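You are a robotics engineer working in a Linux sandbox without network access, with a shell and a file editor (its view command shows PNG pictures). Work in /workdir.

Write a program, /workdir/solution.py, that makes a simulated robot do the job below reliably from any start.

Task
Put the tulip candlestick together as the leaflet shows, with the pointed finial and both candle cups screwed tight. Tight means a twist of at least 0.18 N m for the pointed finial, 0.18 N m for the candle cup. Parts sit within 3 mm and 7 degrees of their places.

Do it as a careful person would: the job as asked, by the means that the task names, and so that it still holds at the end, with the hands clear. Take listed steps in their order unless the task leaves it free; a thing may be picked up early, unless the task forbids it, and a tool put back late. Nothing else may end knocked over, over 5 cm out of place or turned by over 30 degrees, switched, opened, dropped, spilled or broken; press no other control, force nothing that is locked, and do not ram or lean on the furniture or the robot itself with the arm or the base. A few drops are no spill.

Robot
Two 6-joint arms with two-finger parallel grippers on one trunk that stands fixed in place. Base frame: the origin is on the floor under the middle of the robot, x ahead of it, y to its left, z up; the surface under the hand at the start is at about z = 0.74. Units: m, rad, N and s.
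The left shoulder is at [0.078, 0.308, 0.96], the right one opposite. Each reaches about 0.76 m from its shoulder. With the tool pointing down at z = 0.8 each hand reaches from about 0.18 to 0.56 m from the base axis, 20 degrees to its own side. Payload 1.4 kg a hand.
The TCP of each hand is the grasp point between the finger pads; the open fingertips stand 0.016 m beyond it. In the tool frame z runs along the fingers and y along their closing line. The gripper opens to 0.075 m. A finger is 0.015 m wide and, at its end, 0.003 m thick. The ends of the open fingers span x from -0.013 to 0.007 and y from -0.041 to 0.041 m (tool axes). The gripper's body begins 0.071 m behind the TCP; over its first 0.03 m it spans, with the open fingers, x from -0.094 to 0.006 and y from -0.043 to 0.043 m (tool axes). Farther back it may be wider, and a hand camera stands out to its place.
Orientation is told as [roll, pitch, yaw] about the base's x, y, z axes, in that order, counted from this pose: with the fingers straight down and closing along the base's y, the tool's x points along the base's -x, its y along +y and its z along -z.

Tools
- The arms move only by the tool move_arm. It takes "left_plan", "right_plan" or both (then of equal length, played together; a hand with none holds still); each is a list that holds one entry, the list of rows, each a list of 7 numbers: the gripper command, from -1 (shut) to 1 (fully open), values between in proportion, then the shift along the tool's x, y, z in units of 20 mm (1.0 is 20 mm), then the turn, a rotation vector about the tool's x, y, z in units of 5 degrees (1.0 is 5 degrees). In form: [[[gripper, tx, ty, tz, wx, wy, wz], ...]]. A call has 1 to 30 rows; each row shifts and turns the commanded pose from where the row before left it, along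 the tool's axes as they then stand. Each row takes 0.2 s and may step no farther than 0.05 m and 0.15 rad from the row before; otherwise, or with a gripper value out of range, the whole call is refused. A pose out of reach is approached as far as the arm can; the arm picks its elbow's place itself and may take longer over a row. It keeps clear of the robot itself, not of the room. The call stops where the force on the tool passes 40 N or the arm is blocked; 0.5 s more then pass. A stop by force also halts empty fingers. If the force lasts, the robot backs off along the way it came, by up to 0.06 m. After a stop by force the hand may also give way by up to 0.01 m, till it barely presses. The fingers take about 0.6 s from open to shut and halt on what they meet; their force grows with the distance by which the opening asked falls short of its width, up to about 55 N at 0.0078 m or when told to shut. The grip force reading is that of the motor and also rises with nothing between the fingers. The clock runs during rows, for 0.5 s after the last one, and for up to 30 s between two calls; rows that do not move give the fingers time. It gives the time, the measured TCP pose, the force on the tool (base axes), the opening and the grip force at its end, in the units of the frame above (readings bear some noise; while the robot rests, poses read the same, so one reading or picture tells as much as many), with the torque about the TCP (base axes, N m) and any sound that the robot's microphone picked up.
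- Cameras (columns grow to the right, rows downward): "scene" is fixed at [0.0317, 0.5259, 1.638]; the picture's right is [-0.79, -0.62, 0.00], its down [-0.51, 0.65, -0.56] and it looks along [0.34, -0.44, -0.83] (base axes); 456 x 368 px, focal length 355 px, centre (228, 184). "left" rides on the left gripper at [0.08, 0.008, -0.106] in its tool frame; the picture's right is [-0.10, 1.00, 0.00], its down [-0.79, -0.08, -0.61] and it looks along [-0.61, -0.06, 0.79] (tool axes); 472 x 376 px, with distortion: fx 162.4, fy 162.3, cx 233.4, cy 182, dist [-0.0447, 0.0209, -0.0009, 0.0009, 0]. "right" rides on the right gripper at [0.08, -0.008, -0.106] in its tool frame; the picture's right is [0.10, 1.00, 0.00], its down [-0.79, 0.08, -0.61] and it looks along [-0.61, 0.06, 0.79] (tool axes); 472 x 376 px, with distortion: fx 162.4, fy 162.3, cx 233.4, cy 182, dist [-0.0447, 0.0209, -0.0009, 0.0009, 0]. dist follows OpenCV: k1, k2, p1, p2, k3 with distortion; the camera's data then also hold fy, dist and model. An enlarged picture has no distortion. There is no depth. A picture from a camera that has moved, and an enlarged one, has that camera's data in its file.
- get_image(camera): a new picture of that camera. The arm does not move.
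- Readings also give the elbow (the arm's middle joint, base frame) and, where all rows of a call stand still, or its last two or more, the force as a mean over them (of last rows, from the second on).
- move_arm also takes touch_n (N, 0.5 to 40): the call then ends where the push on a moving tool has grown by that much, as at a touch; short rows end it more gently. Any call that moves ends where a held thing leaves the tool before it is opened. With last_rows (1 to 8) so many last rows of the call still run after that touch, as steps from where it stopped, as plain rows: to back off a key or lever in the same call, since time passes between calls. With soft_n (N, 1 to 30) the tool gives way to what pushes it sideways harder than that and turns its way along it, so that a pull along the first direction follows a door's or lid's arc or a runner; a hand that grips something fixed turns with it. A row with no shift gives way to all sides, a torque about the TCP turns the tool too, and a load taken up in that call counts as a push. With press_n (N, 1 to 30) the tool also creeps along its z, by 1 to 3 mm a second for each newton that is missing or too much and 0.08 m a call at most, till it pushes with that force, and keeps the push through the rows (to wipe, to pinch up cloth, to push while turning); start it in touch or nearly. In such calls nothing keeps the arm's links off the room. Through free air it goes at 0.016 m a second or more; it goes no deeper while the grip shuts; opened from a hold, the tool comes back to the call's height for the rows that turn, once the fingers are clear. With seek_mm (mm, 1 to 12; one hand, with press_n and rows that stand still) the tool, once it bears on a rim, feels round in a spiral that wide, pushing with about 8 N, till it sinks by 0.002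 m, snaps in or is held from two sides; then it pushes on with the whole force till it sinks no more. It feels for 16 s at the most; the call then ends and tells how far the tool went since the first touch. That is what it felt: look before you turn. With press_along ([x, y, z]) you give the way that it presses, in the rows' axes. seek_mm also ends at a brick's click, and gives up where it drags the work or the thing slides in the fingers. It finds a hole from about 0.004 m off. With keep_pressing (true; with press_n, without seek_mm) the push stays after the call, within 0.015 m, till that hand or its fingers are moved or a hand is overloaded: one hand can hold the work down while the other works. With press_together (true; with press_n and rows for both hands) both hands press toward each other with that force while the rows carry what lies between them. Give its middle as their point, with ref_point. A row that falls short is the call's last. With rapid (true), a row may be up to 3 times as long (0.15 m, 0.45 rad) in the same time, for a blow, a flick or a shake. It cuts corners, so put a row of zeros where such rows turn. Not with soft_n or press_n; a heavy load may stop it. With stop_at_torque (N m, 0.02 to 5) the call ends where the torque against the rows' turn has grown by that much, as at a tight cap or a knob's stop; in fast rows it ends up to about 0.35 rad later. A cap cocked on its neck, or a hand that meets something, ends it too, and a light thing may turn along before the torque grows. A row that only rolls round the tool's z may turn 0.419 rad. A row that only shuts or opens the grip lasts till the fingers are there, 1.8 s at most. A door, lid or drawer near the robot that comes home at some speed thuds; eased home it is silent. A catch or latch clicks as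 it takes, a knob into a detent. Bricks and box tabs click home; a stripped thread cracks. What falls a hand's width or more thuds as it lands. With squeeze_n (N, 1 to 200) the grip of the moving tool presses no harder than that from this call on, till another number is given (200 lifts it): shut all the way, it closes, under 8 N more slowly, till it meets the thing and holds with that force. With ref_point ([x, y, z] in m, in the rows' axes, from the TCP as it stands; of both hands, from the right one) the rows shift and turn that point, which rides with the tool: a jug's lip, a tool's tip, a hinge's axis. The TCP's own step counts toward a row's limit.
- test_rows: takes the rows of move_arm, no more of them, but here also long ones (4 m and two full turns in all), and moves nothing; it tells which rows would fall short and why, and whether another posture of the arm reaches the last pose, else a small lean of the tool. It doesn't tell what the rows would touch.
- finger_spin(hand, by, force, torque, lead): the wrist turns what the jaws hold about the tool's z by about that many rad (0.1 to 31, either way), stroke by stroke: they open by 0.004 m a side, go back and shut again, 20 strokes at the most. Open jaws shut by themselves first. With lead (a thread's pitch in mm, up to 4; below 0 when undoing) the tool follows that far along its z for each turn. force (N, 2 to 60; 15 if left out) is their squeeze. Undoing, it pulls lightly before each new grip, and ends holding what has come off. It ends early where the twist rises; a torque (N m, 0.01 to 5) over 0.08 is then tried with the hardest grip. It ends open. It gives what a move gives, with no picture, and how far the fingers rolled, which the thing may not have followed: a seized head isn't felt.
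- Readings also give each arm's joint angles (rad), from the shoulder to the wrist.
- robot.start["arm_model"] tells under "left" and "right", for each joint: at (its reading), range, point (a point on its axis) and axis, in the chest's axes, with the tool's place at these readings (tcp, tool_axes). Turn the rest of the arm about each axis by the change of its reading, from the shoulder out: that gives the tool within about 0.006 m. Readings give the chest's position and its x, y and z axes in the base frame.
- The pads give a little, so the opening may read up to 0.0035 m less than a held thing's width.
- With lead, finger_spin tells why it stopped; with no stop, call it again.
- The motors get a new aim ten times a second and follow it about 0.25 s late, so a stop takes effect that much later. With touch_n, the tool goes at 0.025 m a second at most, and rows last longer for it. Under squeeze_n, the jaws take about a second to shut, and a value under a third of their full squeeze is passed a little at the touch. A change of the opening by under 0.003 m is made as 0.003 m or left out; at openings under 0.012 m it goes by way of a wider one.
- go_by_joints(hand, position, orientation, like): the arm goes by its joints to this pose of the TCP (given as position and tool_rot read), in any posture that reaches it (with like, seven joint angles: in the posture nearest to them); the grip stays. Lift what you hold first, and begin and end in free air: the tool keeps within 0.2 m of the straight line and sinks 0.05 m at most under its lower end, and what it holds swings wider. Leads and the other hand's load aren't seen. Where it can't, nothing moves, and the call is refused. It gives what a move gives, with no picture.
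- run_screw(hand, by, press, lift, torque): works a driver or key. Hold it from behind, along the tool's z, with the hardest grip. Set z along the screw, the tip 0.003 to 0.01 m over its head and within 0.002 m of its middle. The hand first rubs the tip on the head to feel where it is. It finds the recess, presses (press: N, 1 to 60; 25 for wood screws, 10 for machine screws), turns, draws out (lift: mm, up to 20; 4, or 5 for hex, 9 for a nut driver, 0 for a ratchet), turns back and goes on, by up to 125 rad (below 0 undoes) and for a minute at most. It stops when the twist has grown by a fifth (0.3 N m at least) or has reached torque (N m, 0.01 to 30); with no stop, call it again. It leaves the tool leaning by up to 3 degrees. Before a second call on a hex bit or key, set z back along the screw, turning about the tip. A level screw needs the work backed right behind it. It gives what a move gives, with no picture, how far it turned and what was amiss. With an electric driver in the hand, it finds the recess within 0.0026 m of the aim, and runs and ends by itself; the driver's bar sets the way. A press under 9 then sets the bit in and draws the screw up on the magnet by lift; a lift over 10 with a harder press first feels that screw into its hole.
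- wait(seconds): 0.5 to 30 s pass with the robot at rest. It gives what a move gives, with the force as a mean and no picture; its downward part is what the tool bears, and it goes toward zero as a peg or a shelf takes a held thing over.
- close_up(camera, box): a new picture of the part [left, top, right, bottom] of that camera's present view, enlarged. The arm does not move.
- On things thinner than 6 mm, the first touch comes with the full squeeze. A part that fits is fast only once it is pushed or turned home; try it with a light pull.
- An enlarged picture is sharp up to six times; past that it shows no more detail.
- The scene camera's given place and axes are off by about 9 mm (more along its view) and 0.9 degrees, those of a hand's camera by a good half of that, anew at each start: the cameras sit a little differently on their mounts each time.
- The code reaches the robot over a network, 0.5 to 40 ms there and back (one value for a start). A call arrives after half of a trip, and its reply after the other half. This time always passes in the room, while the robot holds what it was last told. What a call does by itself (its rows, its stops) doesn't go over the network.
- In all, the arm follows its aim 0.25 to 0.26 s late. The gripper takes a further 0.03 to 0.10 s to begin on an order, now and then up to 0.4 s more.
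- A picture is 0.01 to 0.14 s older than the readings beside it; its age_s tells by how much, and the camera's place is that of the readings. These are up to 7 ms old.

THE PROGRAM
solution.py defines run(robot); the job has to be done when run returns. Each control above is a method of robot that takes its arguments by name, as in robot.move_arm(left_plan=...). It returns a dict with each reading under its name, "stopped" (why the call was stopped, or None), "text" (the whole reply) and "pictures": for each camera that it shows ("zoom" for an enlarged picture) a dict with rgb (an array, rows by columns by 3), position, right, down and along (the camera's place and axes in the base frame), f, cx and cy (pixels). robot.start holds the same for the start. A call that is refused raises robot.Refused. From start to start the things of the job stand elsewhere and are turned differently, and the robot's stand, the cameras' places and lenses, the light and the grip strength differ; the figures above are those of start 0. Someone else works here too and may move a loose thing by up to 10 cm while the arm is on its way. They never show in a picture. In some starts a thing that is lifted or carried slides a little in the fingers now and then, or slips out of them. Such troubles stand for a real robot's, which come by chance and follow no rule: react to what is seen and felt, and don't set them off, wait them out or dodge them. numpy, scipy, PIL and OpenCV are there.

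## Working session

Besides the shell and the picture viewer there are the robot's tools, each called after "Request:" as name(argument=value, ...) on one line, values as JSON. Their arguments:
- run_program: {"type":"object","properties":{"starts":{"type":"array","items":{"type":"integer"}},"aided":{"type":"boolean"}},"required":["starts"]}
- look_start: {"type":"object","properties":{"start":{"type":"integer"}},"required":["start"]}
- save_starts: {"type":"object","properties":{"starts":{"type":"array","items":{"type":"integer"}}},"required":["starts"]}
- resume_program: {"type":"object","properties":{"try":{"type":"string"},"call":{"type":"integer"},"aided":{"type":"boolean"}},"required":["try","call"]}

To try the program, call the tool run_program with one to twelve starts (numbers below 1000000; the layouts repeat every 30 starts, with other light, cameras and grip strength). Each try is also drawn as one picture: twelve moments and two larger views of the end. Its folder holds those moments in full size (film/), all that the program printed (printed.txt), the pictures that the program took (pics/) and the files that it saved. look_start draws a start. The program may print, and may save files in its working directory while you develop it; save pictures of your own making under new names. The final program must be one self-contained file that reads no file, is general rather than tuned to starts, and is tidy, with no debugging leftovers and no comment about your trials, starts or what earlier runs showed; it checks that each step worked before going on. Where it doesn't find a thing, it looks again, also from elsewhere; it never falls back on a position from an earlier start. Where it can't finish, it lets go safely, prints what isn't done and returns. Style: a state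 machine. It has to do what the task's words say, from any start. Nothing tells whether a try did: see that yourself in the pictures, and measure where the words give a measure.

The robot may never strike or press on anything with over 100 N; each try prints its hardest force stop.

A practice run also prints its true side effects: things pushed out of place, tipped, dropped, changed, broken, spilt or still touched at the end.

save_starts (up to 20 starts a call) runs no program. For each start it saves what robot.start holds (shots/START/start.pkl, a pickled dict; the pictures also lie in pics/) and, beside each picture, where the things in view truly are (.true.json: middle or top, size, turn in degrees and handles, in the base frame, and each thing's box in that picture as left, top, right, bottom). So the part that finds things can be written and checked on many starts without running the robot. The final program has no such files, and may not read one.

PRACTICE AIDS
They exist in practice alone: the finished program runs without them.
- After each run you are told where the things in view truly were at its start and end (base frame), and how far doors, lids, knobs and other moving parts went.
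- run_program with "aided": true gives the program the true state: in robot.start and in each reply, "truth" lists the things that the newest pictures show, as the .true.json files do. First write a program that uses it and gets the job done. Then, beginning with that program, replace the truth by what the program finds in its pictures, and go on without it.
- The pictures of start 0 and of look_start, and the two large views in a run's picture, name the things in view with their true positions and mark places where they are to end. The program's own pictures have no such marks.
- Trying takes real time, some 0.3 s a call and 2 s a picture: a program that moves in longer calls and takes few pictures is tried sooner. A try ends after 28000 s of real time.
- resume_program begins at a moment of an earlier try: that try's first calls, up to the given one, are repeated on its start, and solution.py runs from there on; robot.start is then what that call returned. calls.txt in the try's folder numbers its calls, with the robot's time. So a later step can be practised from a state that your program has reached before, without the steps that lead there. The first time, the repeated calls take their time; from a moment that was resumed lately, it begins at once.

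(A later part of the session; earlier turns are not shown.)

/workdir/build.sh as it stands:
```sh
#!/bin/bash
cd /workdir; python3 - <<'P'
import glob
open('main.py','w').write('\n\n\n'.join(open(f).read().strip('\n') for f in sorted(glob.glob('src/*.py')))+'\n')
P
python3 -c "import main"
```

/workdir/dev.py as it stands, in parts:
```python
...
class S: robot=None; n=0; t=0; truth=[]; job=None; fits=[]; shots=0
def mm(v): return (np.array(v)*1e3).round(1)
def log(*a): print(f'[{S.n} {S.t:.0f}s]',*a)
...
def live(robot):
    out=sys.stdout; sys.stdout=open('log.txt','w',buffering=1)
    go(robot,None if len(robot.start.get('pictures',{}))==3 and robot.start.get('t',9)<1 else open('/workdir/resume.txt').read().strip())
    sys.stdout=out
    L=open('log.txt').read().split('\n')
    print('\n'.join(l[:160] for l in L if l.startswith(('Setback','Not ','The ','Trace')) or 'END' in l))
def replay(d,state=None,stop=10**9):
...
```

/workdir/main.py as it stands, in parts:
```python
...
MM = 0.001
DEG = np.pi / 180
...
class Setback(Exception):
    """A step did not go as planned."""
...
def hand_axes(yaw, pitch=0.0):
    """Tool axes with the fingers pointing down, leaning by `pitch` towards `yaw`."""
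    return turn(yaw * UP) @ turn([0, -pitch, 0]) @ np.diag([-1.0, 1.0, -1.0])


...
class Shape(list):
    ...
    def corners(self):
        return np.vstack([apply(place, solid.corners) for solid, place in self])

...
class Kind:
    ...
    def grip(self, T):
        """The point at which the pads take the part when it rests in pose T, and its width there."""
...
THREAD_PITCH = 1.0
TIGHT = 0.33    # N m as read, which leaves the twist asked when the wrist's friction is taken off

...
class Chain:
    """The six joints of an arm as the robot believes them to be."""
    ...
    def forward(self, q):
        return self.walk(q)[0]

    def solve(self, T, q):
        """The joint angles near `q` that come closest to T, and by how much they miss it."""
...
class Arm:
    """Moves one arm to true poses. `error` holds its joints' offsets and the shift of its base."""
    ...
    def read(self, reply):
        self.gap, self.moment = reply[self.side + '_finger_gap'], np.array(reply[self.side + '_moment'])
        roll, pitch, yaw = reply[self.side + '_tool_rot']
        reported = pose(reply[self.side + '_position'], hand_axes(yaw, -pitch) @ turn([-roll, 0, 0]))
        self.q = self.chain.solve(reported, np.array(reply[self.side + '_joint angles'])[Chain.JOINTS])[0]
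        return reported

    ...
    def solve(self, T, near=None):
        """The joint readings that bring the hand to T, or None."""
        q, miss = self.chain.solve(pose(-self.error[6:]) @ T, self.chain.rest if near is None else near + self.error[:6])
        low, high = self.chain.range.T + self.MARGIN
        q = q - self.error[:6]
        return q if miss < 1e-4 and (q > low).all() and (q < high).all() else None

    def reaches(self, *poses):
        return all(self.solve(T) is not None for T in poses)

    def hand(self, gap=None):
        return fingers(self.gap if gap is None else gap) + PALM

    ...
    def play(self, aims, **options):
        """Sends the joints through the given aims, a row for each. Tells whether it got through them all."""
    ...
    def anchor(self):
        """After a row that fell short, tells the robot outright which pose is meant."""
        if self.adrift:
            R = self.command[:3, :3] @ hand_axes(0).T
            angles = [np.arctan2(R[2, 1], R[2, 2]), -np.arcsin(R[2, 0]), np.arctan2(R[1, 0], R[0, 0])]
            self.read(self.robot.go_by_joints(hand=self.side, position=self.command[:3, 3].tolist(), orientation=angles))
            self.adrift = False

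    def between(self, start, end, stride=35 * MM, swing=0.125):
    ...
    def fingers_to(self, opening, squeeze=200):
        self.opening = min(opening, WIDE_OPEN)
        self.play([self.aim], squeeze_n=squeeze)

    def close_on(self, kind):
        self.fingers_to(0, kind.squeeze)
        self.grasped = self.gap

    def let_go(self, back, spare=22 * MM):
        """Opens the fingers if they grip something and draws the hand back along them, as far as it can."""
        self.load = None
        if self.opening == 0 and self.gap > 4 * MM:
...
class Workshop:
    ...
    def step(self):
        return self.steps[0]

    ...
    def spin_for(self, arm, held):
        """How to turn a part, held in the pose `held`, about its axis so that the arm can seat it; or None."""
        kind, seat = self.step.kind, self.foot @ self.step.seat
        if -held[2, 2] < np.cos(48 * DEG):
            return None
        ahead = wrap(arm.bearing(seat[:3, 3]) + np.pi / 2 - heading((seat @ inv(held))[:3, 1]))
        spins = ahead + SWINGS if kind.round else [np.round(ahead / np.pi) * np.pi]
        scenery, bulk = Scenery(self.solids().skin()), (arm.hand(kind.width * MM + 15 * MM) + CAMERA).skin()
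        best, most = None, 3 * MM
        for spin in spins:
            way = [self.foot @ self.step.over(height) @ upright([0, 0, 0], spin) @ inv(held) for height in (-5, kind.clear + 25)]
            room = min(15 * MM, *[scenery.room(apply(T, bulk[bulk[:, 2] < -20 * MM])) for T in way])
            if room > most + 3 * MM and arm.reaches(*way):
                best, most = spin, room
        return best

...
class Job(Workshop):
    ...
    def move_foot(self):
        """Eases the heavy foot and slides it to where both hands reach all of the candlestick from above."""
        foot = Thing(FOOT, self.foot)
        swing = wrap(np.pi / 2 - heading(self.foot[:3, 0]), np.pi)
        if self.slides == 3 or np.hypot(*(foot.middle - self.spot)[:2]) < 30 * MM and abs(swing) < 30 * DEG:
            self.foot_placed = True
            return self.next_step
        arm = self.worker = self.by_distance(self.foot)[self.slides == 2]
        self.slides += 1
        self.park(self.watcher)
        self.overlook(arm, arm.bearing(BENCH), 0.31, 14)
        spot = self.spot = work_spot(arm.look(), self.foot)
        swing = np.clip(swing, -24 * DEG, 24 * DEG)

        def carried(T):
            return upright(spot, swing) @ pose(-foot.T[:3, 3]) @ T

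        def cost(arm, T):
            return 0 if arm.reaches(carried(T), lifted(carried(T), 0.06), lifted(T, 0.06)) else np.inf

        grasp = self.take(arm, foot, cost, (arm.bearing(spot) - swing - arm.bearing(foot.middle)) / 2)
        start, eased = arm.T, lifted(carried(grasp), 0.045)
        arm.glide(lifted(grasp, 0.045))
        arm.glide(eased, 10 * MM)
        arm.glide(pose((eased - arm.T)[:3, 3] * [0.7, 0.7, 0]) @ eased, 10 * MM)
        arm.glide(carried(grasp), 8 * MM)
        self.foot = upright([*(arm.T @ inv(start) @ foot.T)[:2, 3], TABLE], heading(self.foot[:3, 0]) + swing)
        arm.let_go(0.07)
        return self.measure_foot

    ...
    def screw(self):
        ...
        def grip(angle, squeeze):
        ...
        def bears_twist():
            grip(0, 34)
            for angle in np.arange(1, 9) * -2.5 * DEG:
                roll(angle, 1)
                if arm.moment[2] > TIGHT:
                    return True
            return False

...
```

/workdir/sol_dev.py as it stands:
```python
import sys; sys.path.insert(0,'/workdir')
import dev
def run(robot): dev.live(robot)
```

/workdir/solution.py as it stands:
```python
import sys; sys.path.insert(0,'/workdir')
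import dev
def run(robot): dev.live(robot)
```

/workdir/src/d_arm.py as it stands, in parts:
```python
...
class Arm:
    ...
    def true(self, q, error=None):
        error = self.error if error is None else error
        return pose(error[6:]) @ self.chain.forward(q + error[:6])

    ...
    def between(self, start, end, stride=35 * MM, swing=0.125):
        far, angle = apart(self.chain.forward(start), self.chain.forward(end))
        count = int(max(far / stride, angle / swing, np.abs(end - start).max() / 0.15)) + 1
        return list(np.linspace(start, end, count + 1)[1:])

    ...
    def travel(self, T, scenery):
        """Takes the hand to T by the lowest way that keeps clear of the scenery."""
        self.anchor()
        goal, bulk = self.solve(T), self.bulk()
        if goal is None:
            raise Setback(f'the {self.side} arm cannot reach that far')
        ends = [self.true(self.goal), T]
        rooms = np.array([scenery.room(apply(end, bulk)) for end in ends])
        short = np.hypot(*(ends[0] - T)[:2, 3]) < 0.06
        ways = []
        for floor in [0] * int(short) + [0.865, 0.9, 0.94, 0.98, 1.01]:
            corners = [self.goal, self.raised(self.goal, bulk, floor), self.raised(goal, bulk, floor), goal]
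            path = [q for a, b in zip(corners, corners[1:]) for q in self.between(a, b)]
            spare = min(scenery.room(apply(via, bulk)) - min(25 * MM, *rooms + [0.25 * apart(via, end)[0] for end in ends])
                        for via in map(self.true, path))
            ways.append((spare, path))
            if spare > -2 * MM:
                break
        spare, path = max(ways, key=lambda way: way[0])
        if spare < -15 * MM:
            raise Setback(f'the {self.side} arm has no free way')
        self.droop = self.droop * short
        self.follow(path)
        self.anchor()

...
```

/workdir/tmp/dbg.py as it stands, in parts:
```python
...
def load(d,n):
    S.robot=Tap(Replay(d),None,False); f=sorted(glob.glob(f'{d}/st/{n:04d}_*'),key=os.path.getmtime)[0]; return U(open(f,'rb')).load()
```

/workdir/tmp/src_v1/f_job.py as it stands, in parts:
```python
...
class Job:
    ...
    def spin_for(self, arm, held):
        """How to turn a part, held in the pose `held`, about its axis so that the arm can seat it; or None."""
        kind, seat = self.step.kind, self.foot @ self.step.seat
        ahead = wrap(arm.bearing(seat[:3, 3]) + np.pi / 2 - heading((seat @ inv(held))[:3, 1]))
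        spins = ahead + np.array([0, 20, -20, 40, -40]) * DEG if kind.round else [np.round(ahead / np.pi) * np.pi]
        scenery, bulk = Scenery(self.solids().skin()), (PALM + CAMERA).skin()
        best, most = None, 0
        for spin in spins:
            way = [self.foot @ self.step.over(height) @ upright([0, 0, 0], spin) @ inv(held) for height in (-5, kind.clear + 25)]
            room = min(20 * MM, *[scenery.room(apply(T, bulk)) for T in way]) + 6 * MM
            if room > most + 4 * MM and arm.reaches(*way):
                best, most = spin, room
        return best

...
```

```bash
cd /workdir; python3 - <<'P'
def sub(path, old, new, count=1):
    s=open(path).read()
    assert old in s, (path, old)
    open(path,'w').write(s.replace(old,new,count))
A='src/d_arm.py'
sub(A, """        self.q = self.chain.solve(reported, np.array(reply[self.side + '_joint angles'])[Chain.JOINTS])[0]
""", """        self.joints = list(reply[self.side + '_joint angles'])
        self.q = self.chain.solve(reported, np.array(self.joints)[Chain.JOINTS])[0]
""")
sub(A, """        q = q - self.error[:6]
        return q if miss < 1e-4 and (q > low).all() and (q < high).all() else None
""", """        q = q - self.error[:6]
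        return q if miss < 1e-4 and (q > low).all() and (q < high).all() and not self.cramped(q) else None

    def cramped(self, q):
        \"\"\"Whether the elbow is folded, or the camera drawn in, so far that the arm may meet the robot's shoulders.\"\"\"
        x, y, z = (self.chain.forward(q) @ self.given_mount)[:3, 3]
        return q[2] > 149 * DEG or np.linalg.norm([x - 0.05, max(0, abs(y) - 0.3), z - 0.93]) < 0.105
""")
sub(A, """        if self.adrift:
            R = self.command[:3, :3] @ hand_axes(0).T
            angles = [np.arctan2(R[2, 1], R[2, 2]), -np.arcsin(R[2, 0]), np.arctan2(R[1, 0], R[0, 0])]
            self.read(self.robot.go_by_joints(hand=self.side, position=self.command[:3, 3].tolist(), orientation=angles))
            self.adrift = False
""", """        adrift, self.adrift = self.adrift, False
        for _ in range(2 * adrift):
            R = self.command[:3, :3] @ hand_axes(0).T
            angles = [np.arctan2(R[2, 1], R[2, 2]), -np.arcsin(R[2, 0]), np.arctan2(R[1, 0], R[0, 0])]
            try:
                self.read(self.robot.go_by_joints(hand=self.side, position=self.command[:3, 3].tolist(),
                                                  orientation=angles, like=self.joints))
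                return
            except self.robot.Refused:
                self.command, self.goal, self.aim = self.chain.forward(self.q), self.q, self.q
""")
sub(A, '''"""After a row that fell short, tells the robot outright which pose is meant."""''', '''"""After a row that fell short, tells the robot outright which pose is meant, or else to stay where it is."""''')
sub(A, """    def close_on(self, kind):
        self.fingers_to(0, kind.squeeze)
        self.grasped = self.gap
""", """    def close_on(self, kind):
        if self.opening == 0:  # fingers that have just lost their hold may still be on their way
            self.play([self.aim] * 9, squeeze_n=kind.squeeze)
        else:
            self.fingers_to(0, kind.squeeze)
        self.grasped = self.gap
""")
sub('src/f_shop.py', "best, most = None, 3 * MM", "best, most = None, 0")
sub('src/f_shop.py', "for height in (-5, kind.clear + 25)]", "for height in (-3, kind.clear + 25)]")
J='src/g_job.py'
sub(J, """            grip(0, 34)
            for angle in np.arange(1, 9) * -2.5 * DEG:""", """            grip(0, 200)
            for angle in np.arange(1, 11) * -2 * DEG:""")
sub('src/b_parts.py', "TIGHT = 0.33 ", "TIGHT = 0.37 ")
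sub(J, "< 30 * MM and abs(swing) < 30 * DEG:", "< 30 * MM and abs(swing) < 42 * DEG:")
P
./build.sh; python3 - <<'P'
from main import *
import pickle
st=pickle.load(open('shots/0/start.pkl','rb'))
class R: start=st
a=Arm(R,'left'); print(np.degrees(a.chain.range).round())
P
grep -e "  review" -e inhand runs/026_start0/log.txt runs/026_start8/log.txt | cut -c1-150 | tail -12; grep "exam candle " runs/026_start0/log.txt | grep -v cup | cut -c1-130 | head -40
```

```text
[[-148.  173.]
 [ -88.  118.]
 [   2.  175.]
 [ -88.   88.]
 [   2.  178.]
 [-118.  118.]]
runs/026_start0/log.txt:[236 179s]   review 4 sup 0.58 n 1584 [348.7  15.2 739.8] yaw 83.1
runs/026_start0/log.txt:[236 179s]   review 1 sup 0.58 n 405 [349.6  15.1 767.8] yaw 83.1
runs/026_start0/log.txt:[364 281s]   inhand sup 0.51 [ 0.6 -0.   2.9] 0deg
runs/026_start0/log.txt:[549 498s]   inhand sup 0.14 [-10.1   6.9   0.3] 34deg
runs/026_start0/log.txt:[561 515s]   review 13 sup 0.50 n 2595 [349.8  15.2 738.7] yaw 82.5
runs/026_start0/log.txt:[919 872s]   review 15 sup 0.52 n 3095 [348.9  15.3 739.3] yaw 82.5
runs/026_start0/log.txt:[919 872s]   review 1 sup 0.62 n 474 [338.7 -69.  847.8] yaw 82.5
runs/026_start0/log.txt:[919 872s]   review 1 sup 0.47 n 429 [361.1  99.9 847.3] yaw 82.5
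runs/026_start0/log.txt:[1316 1251s]   review 21 sup 0.53 n 4344 [350.1  17.4 740.2] yaw 83.0
runs/026_start0/log.txt:[1316 1251s]   review 1 sup 0.56 n 443 [340.6 -66.2 875.5] yaw 83.0
runs/026_start0/log.txt:[1316 1251s]   review 1 sup 0.56 n 487 [361.2 102.3 876. ] yaw 83.0
runs/026_start8/log.txt:[264 225s]   review 3 sup 0.60 n 1381 [346.8   7.6 739.8] yaw 114.5
[86 49s]   exam candle [ 357.7 -204.6  745.8] tilt 0 sup 0.62 score 0.58 n 224 err[-15.3  -4.7  -0.2]
[87 49s]   exam candle [ 525.7 -288.4  745.5] tilt 0 sup 0.14 score 0.02 n 229 err[150.5  22.6  -0.5]
[88 49s]   exam candle [ 521.7 -270.7  746. ] tilt 0 sup 0.09 score -0.02 n 230 err[146.7  40.3   0. ]
[89 49s]   exam candle [ 359.3 -315.7  745.7] tilt 0 sup 0.51 score 0.51 n 221 err[-15.7  -4.8  -0.3]
[963 911s]   exam candle [ 354.3 -315.3  746.1] tilt 1 sup 0.63 score 0.56 n 222 err[-20.4  -4.2   0.1]
[1102 1070s]   exam candle [ 358.  -203.8  744.9] tilt 1 sup 0.69 score 0.62 n 227 err[-15.2  -4.   -1.1]
[1109 1076s]   exam candle [ 357.2 -202.6  744.7] tilt 1 sup 0.64 score 0.56 n 220 err[-16.   -2.8  -1.3]
[1114 1079s]   exam candle [ 357.6 -203.2  744.6] tilt 0 sup 0.58 score 0.49 n 217 err[-15.6  -3.3  -1.4]
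[1144 1104s]   exam candle [ 357.8 -316.2  744.8] tilt 0 sup 0.55 score 0.49 n 222 err[-17.4  -5.2  -1.2]
[1151 1110s]   exam candle [ 357.7 -315.3  744.2] tilt 0 sup 0.64 score 0.59 n 223 err[-17.3  -4.4  -1.8]
[1156 1113s]   exam candle [ 357.9 -314.8  744. ] tilt 0 sup 0.65 score 0.59 n 222 err[-17.1  -3.8  -2. ]
```

```bash
cd /workdir; cp main.py solution.py; rm -rf tmp/src_v2; cp -r src tmp/src_v2
```

```text
(no output)
```

Request:
run_program(starts=[31,32])

```text
start 31: the program ran to its end; ended at 1060 s after 1059 calls; force stops 0; side effects: none; picture: runs/028_start31/film.png
truly, at the start (base frame, m): candlestick foot middle [0.523, -0.059, 0.8], turned -69.0 degrees; red glass ball middle [0.354, 0.37, 0.767], turned -102.0 degrees; brass collar middle [0.338, 0.293, 0.758], turned -102.0 degrees; candlestick arm middle [0.431, 0.174, 0.764], turned -12.0 degrees; drip dish middle [0.54, 0.332, 0.754], turned -102.0 degrees; short candle middle [0.388, -0.298, 0.778], turned -91.0 degrees; tulip shade middle [0.493, -0.3, 0.792], turned -91.0 degrees; drip dish middle [0.553, 0.244, 0.754], turned -102.0 degrees; short candle middle [0.386, -0.41, 0.778], turned -91.0 degrees; tulip shade middle [0.491, -0.411, 0.792], turned -91.0 degrees; pointed finial middle [0.421, 0.276, 0.768], turned -102.0 degrees; candle cup middle [0.298, -0.297, 0.766], turned -91.0 degrees; candle cup middle [0.296, -0.408, 0.766], turned -91.0 degrees; left candlestick tray middle [0.449, 0.261, 0.747], turned -102.0 degrees; right candlestick tray middle [0.407, -0.354, 0.747], turned -91.0 degrees
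truly, at the end (base frame, m): candlestick foot middle [0.351, -0.022, 0.8], turned -95.0 degrees; red glass ball middle [0.352, -0.022, 0.789], turned -165.0 degrees; brass collar middle [0.352, -0.022, 0.822], turned 161.0 degrees; candlestick arm middle [0.351, -0.021, 0.852], turned -95.0 degrees; drip dish middle [0.344, -0.107, 0.856], turned -163.0 degrees; tulip shade middle [0.345, -0.106, 0.921], turned -58.0 degrees; drip dish middle [0.358, 0.063, 0.856], turned -138.0 degrees; tulip shade middle [0.359, 0.063, 0.921], turned -26.0 degrees; pointed finial middle [0.351, -0.022, 0.87], turned -161.0 degrees; candle cup middle [0.344, -0.106, 0.876], turned -63.0 degrees; candle cup middle [0.358, 0.063, 0.876], turned -25.0 degrees; right candlestick tray middle [0.407, -0.354, 0.747], turned -91.0 degrees; left candlestick tray middle [0.449, 0.261, 0.747], turned -102.0 degrees; yellow t-shirt middle [0.452, -0.659, 0.773], its own corners (two of the hem, then the upper outer ends) [[0.387, -0.654, 0.741], [0.425, -0.663, 0.741], [0.476, -0.752, 0.741], [0.402, -0.58, 0.741]], the middle of its top edge [0.548, -0.675, 0.741], 22% lying open
Setback: the collar is not where it was
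Setback: the left arm was stopped: stopped in row 5 (left hand): the held thing left the tool; the commanded pose is now the measured one
The candlestick is complete.

start 32: the program ran to its end; ended at 1036 s after 1090 calls; force stops 0; side effects: none; picture: runs/028_start32/film.png
truly, at the start (base frame, m): candlestick foot middle [0.493, 0.089, 0.8], turned -90.0 degrees; red glass ball middle [0.237, 0.466, 0.767], turned -80.0 degrees; brass collar middle [0.251, 0.389, 0.758], turned -80.0 degrees; candlestick arm middle [0.381, 0.313, 0.764], turned 10.0 degrees; drip dish middle [0.424, 0.5, 0.754], turned -80.0 degrees; short candle middle [0.356, -0.204, 0.778], turned -88.0 degrees; tulip shade middle [0.461, -0.2, 0.792], turned -88.0 degrees; drip dish middle [0.468, 0.423, 0.754], turned -80.0 degrees; short candle middle [0.361, -0.316, 0.778], turned -88.0 degrees; tulip shade middle [0.466, -0.312, 0.792], turned -88.0 degrees; pointed finial middle [0.334, 0.404, 0.768], turned -80.0 degrees; candle cup middle [0.266, -0.208, 0.766], turned -88.0 degrees; candle cup middle [0.271, -0.32, 0.766], turned -88.0 degrees; right candlestick tray middle [0.379, -0.259, 0.747], turned -88.0 degrees; left candlestick tray middle [0.365, 0.4, 0.747], turned -80.0 degrees; yellow t-shirt middle [0.401, -0.559, 0.773], its own corners (two of the hem, then the upper outer ends) [[0.337, -0.554, 0.741], [0.375, -0.564, 0.741], [0.426, -0.652, 0.741], [0.351, -0.48, 0.741]], the middle of its top edge [0.498, -0.575, 0.741], 22% lying open
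truly, at the end (base frame, m): candlestick foot middle [0.341, 0.019, 0.8], turned -93.0 degrees; red glass ball middle [0.34, 0.019, 0.789], turned -172.0 degrees; brass collar middle [0.34, 0.019, 0.822], turned -151.0 degrees; candlestick arm middle [0.34, 0.019, 0.852], turned -93.0 degrees; drip dish middle [0.335, -0.067, 0.856], turned -163.0 degrees; tulip shade middle [0.346, 0.104, 0.921], turned -49.0 degrees; drip dish middle [0.344, 0.104, 0.856], turned -133.0 degrees; short candle middle [0.336, -0.067, 0.907], turned -45.0 degrees; tulip shade middle [0.337, -0.066, 0.921], turned -47.0 degrees; pointed finial middle [0.341, 0.019, 0.87], turned -162.0 degrees; candle cup middle [0.345, 0.103, 0.876], turned 53.0 degrees; candle cup middle [0.336, -0.066, 0.876], turned -39.0 degrees; right candlestick tray middle [0.379, -0.259, 0.747], turned -88.0 degrees; left candlestick tray middle [0.365, 0.4, 0.747], turned -80.0 degrees; yellow t-shirt middle [0.401, -0.559, 0.773], its own corners (two of the hem, then the upper outer ends) [[0.337, -0.554, 0.741], [0.375, -0.564, 0.741], [0.426, -0.652, 0.741], [0.351, -0.48, 0.741]], the middle of its top edge [0.498, -0.575, 0.741], 22% lying open
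The candlestick is complete.
```

```bash
cd /workdir; cp solution.py tmp/solution_v2.py; cat runs/028_start31/printed.txt | tail; sed -n '1,6p' runs/028_start31/calls.txt | cut -c1-250; grep -n "left the tool" runs/028_start31/calls.txt | cut -c1-250; ls runs/028_start31 runs/028_start31/film; ls runs/028_start31/pics | wc -l; du -sh runs; df -h /workdir | tail -1
```

```text
Setback: the collar is not where it was
Setback: the left arm was stopped: stopped in row 5 (left hand): the held thing left the tool; the commanded pose is now the measured one
The candlestick is complete.
1 1.6 s move_arm
2 1.6 s get_image
3 1.6 s get_image
4 1.6 s close_up
5 3.3 s move_arm
6 3.3 s get_image
runs/028_start31:
calls.txt
film
film.png
pics
printed.txt
solution.py

runs/028_start31/film:
00_0s.png
01_35s.png
02_85s.png
03_123s.png
04_177s.png
05_250s.png
06_385s.png
07_533s.png
08_657s.png
09_770s.png
10_948s.png
11_1060s.png
966
1.9G	runs
/dev/vda        252G  3.4G   78G   5% /
```

View /workdir/runs/028_start31/film.png

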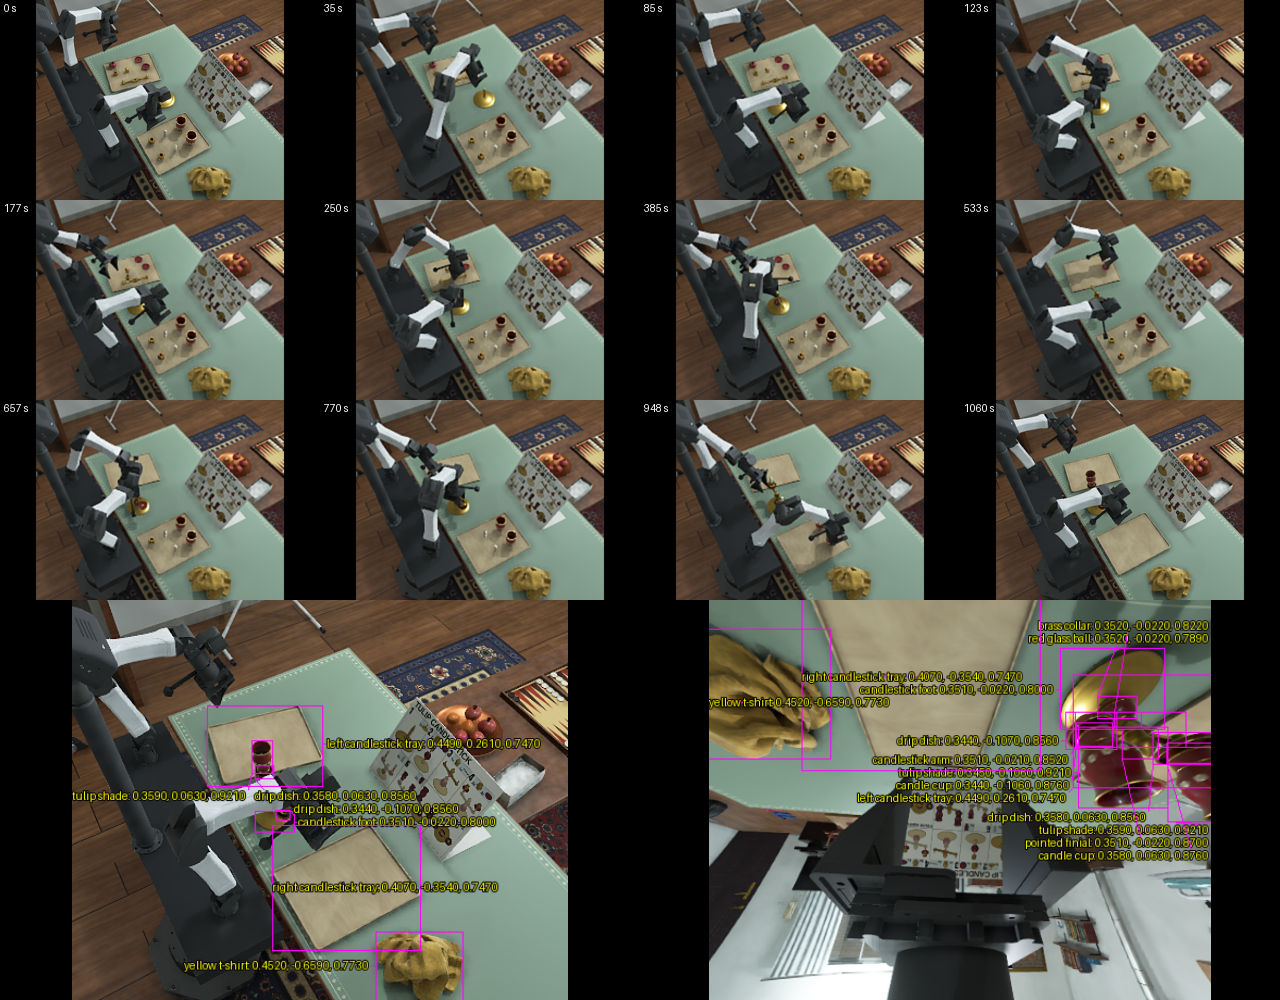

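```bash
cd /workdir; python3 - <<'P'
def sub(path, old, new, count=1):
    s=open(path).read()
    assert old in s, (path, old)
    open(path,'w').write(s.replace(old,new,count))
sub('src/d_arm.py', "            path = [q for a, b in zip(corners, corners[1:]) for q in self.between(a, b)]\n",
 "            path = [q for a, b in zip(corners, corners[1:]) for q in self.between(a, b, (22 if self.load else 35) * MM)]\n")
P
./build.sh
cat > drops.py <<'P'
# dev only: opens the fingers in the middle of a carry
DROPPED=set(); RNG=[]
_oldfollow=Arm.follow
def follow(a,path,*x,**k):
    j=S.job; caller=sys._getframe(1).f_code.co_name; up=sys._getframe(2).f_code.co_name
    if not RNG: RNG.append(np.random.default_rng(int(abs(a.robot.start['left_position'][0])*1e4)+CONF.get('seed',0)))
    key=len(j.built)
    if a.load and caller=='travel' and up=='place' and key not in DROPPED and j.step.kind.name in CONF['drop'] and len(path)>8:
        DROPPED.add(key); n=int(len(path)*RNG[0].uniform(*CONF.get('when',(0.3,0.9)))); n=min(n,24)
        real=a.robot.r
        class Opener:
            Refused=real.Refused
            def move_arm(s,**kw):
                for row in kw[a.side+'_plan'][0][n:]: row[0]=1.0
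                return real.move_arm(**kw)
        a.robot.r=Opener()
        try: _oldfollow(a,path[:n+4])
        finally: a.robot.r=real
        log('DROPPED',j.step.kind.name,'at',mm(a.true(path[n])[:3,3]))
        raise Setback('injected drop')
    return _oldfollow(a,path,*x,**k)
Arm.follow=follow
P
echo '{"patience":7,"real":6000,"script":"drops.py","drop":["ball","collar","arm","finial","drip dish","candle cup","candle","shade"]}' > conf.json; python3 -c "import hooks"; cp sol_dev.py solution.py
python3 - <<'P'
s=open('/workdir/dev.py').read()
s=s.replace("if l.startswith(('Setback','Not ','The ','Trace')) or 'END' in l))","if l.startswith(('Not ','The ','Trace')) or l.startswith('Setback') and 'injected' not in l or 'END' in l))").replace("l[:160] for l in L","l[:70] for l in L")
open('/workdir/dev.py','w').write(s)
P
```

```text
(no output)
```

Request:
run_program(starts=[3,4], aided=true)

```text
start 3: the program ran to its end; ended at 1455 s after 1382 calls; force stops 1, the hardest at 40 N; side effects: laleh ball was dropped, not set down; laleh cup0 was dropped, not set down; laleh dish1 was dropped, not set down; laleh collar was dropped, not set down; picture: runs/029_start3/film.png
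truly, at the start (base frame, m): candlestick foot middle [0.557, 0.041, 0.8], turned -114.0 degrees; red glass ball middle [0.38, 0.478, 0.767], turned -103.0 degrees; brass collar middle [0.362, 0.401, 0.758], turned -103.0 degrees; candlestick arm middle [0.451, 0.279, 0.764], turned -13.0 degrees; drip dish middle [0.565, 0.434, 0.754], turned -103.0 degrees; short candle middle [0.442, -0.205, 0.778], turned -86.0 degrees; tulip shade middle [0.546, -0.198, 0.792], turned -86.0 degrees; drip dish middle [0.575, 0.345, 0.754], turned -103.0 degrees; short candle middle [0.449, -0.316, 0.778], turned -86.0 degrees; tulip shade middle [0.553, -0.309, 0.792], turned -86.0 degrees; pointed finial middle [0.444, 0.381, 0.768], turned -103.0 degrees; candle cup middle [0.352, -0.21, 0.766], turned -86.0 degrees; candle cup middle [0.359, -0.322, 0.766], turned -86.0 degrees; right candlestick tray middle [0.465, -0.259, 0.747], turned -86.0 degrees; left candlestick tray middle [0.471, 0.365, 0.747], turned -103.0 degrees; yellow t-shirt middle [0.501, -0.559, 0.773], its own corners (two of the hem, then the upper outer ends) [[0.437, -0.554, 0.741], [0.475, -0.564, 0.741], [0.526, -0.652, 0.741], [0.451, -0.48, 0.741]], the middle of its top edge [0.598, -0.575, 0.741], 22% lying open
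truly, at the end (base frame, m): candlestick foot middle [0.353, 0.018, 0.8], turned -89.0 degrees; red glass ball middle [0.354, 0.018, 0.789], turned -24.0 degrees; brass collar middle [0.354, 0.018, 0.822], turned -163.0 degrees; candlestick arm middle [0.353, 0.018, 0.852], turned -91.0 degrees; drip dish middle [0.352, -0.067, 0.856], turned -173.0 degrees; short candle middle [0.447, -0.233, 0.778], turned -85.0 degrees; tulip shade middle [0.552, -0.224, 0.792], turned -85.0 degrees; drip dish middle [0.355, 0.102, 0.856], turned -140.0 degrees; short candle middle [0.456, -0.344, 0.778], turned -85.0 degrees; tulip shade middle [0.561, -0.335, 0.792], turned -85.0 degrees; pointed finial middle [0.353, 0.018, 0.87], turned -173.0 degrees; candle cup middle [0.346, -0.273, 0.765], turned 23.0 degrees; candle cup middle [0.355, 0.103, 0.876], turned -19.0 degrees; right candlestick tray middle [0.471, -0.287, 0.747], turned -85.0 degrees; left candlestick tray middle [0.471, 0.365, 0.747], turned -103.0 degrees; yellow t-shirt middle [0.501, -0.559, 0.773], its own corners (two of the hem, then the upper outer ends) [[0.437, -0.554, 0.741], [0.475, -0.564, 0.741], [0.526, -0.652, 0.741], [0.451, -0.48, 0.741]], the middle of its top edge [0.598, -0.575, 0.741], 22% lying open
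Setback: the left camera does not show the fingers
Setback: the views of the foot disagree
Setback: the left arm was stopped: stopped in row 4 (left hand): the h
Setback: the candle cup has to be taken anew
Setback: the right arm was stopped: stopped in row 3 (right hand): the
Setback: the right arm was stopped: stopped in row 5 (right hand): the
Setback: the fingers did not close on the candle cup
Setback: the fingers did not close on the candle cup
Setback: the fingers did not close on the candle cup
Setback: the fingers did not close on the candle cup
Not done: candle cup, candle, candle, shade, shade
[1382 1456s] END real 2049

start 4: the program ran to its end; ended at 240 s after 268 calls; force stops 0; side effects: none; picture: runs/029_start4/film.png
truly, at the start (base frame, m): candlestick foot middle [0.477, 0.087, 0.8], turned -70.0 degrees; red glass ball middle [0.268, 0.444, 0.767], turned -82.0 degrees; brass collar middle [0.278, 0.366, 0.758], turned -82.0 degrees; candlestick arm middle [0.405, 0.284, 0.764], turned 8.0 degrees; drip dish middle [0.456, 0.469, 0.754], turned -82.0 degrees; short candle middle [0.367, -0.199, 0.778], turned -86.0 degrees; tulip shade middle [0.472, -0.192, 0.792], turned -86.0 degrees; drip dish middle [0.497, 0.39, 0.754], turned -82.0 degrees; short candle middle [0.375, -0.311, 0.778], turned -86.0 degrees; tulip shade middle [0.48, -0.303, 0.792], turned -86.0 degrees; pointed finial middle [0.363, 0.377, 0.768], turned -82.0 degrees; candle cup middle [0.277, -0.206, 0.766], turned -86.0 degrees; candle cup middle [0.285, -0.317, 0.766], turned -86.0 degrees; right candlestick tray middle [0.391, -0.254, 0.747], turned -86.0 degrees; left candlestick tray middle [0.393, 0.372, 0.747], turned -82.0 degrees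; yellow t-shirt middle [0.401, -0.559, 0.773], its own corners (two of the hem, then the upper outer ends) [[0.337, -0.554, 0.741], [0.375, -0.564, 0.741], [0.426, -0.652, 0.741], [0.351, -0.48, 0.741]], the middle of its top edge [0.498, -0.575, 0.741], 22% lying open
truly, at the end (base frame, m): candlestick foot middle [0.353, 0.012, 0.8], turned -100.0 degrees; red glass ball middle [0.408, -0.24, 0.77], turned -51.0 degrees; brass collar middle [0.278, 0.366, 0.758], turned -82.0 degrees; candlestick arm middle [0.405, 0.284, 0.764], turned 8.0 degrees; drip dish middle [0.456, 0.469, 0.754], turned -82.0 degrees; short candle middle [0.33, -0.22, 0.755], turned -61.0 degrees; tulip shade middle [0.472, -0.192, 0.792], turned -86.0 degrees; drip dish middle [0.497, 0.39, 0.754], turned -82.0 degrees; short candle middle [0.375, -0.311, 0.778], turned -86.0 degrees; tulip shade middle [0.48, -0.303, 0.792], turned -86.0 degrees; pointed finial middle [0.362, 0.377, 0.768], turned -82.0 degrees; candle cup middle [0.277, -0.206, 0.766], turned -86.0 degrees; candle cup middle [0.285, -0.317, 0.766], turned -86.0 degrees; right candlestick tray middle [0.391, -0.254, 0.747], turned -86.0 degrees; left candlestick tray middle [0.393, 0.373, 0.747], turned -82.0 degrees; yellow t-shirt middle [0.401, -0.559, 0.773], its own corners (two of the hem, then the upper outer ends) [[0.337, -0.554, 0.741], [0.375, -0.564, 0.741], [0.426, -0.652, 0.741], [0.351, -0.48, 0.741]], the middle of its top edge [0.498, -0.575, 0.741], 22% lying open
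Setback: the ball is not where it was
Setback: the left hand has no place to watch from
Setback: the left hand has no place to watch from
Setback: there is no place to put the ball down
Setback: the left hand has no place to watch from
Setback: there is no place to put the ball down
Setback: there is no place to put the ball down
Not done: ball, collar, arm, finial, drip dish, drip dish, candle cup,
[268 240s] END real 337
```

```bash
cd /workdir; ls; cat conf.json; wc -l src/*.py; cat build.sh
```

```text
__pycache__
build.sh
calib.py
conf.json
dev.py
drops.py
dv.py
exp.py
fcal.py
footcal.py
fr.py
gcal.py
grid.py
hooks.py
kin.py
lib.py
main.py
models.py
mont.py
mv.py
pic.py
pics
resume.txt
runs
shots
sol_dev.py
solution.py
src
start0
t1.py
t2.py
t3.py
t4.py
t5.py
t6.py
t7.py
t8.py
t9.py
tmp
truth.py
vis.py
{"patience":7,"real":6000,"script":"drops.py","drop":["ball","collar","arm","finial","drip dish","candle cup","candle","shade"]}
  293 src/a_head.py
  121 src/b_parts.py
  221 src/c_vision.py
  322 src/d_arm.py
  129 src/e_find.py
  307 src/f_shop.py
  364 src/g_job.py
 1757 total
#!/bin/bash
cd /workdir; python3 - <<'P'
import glob
open('main.py','w').write('\n\n\n'.join(open(f).read().strip('\n') for f in sorted(glob.glob('src/*.py')))+'\n')
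P
python3 -c "import main" 
```

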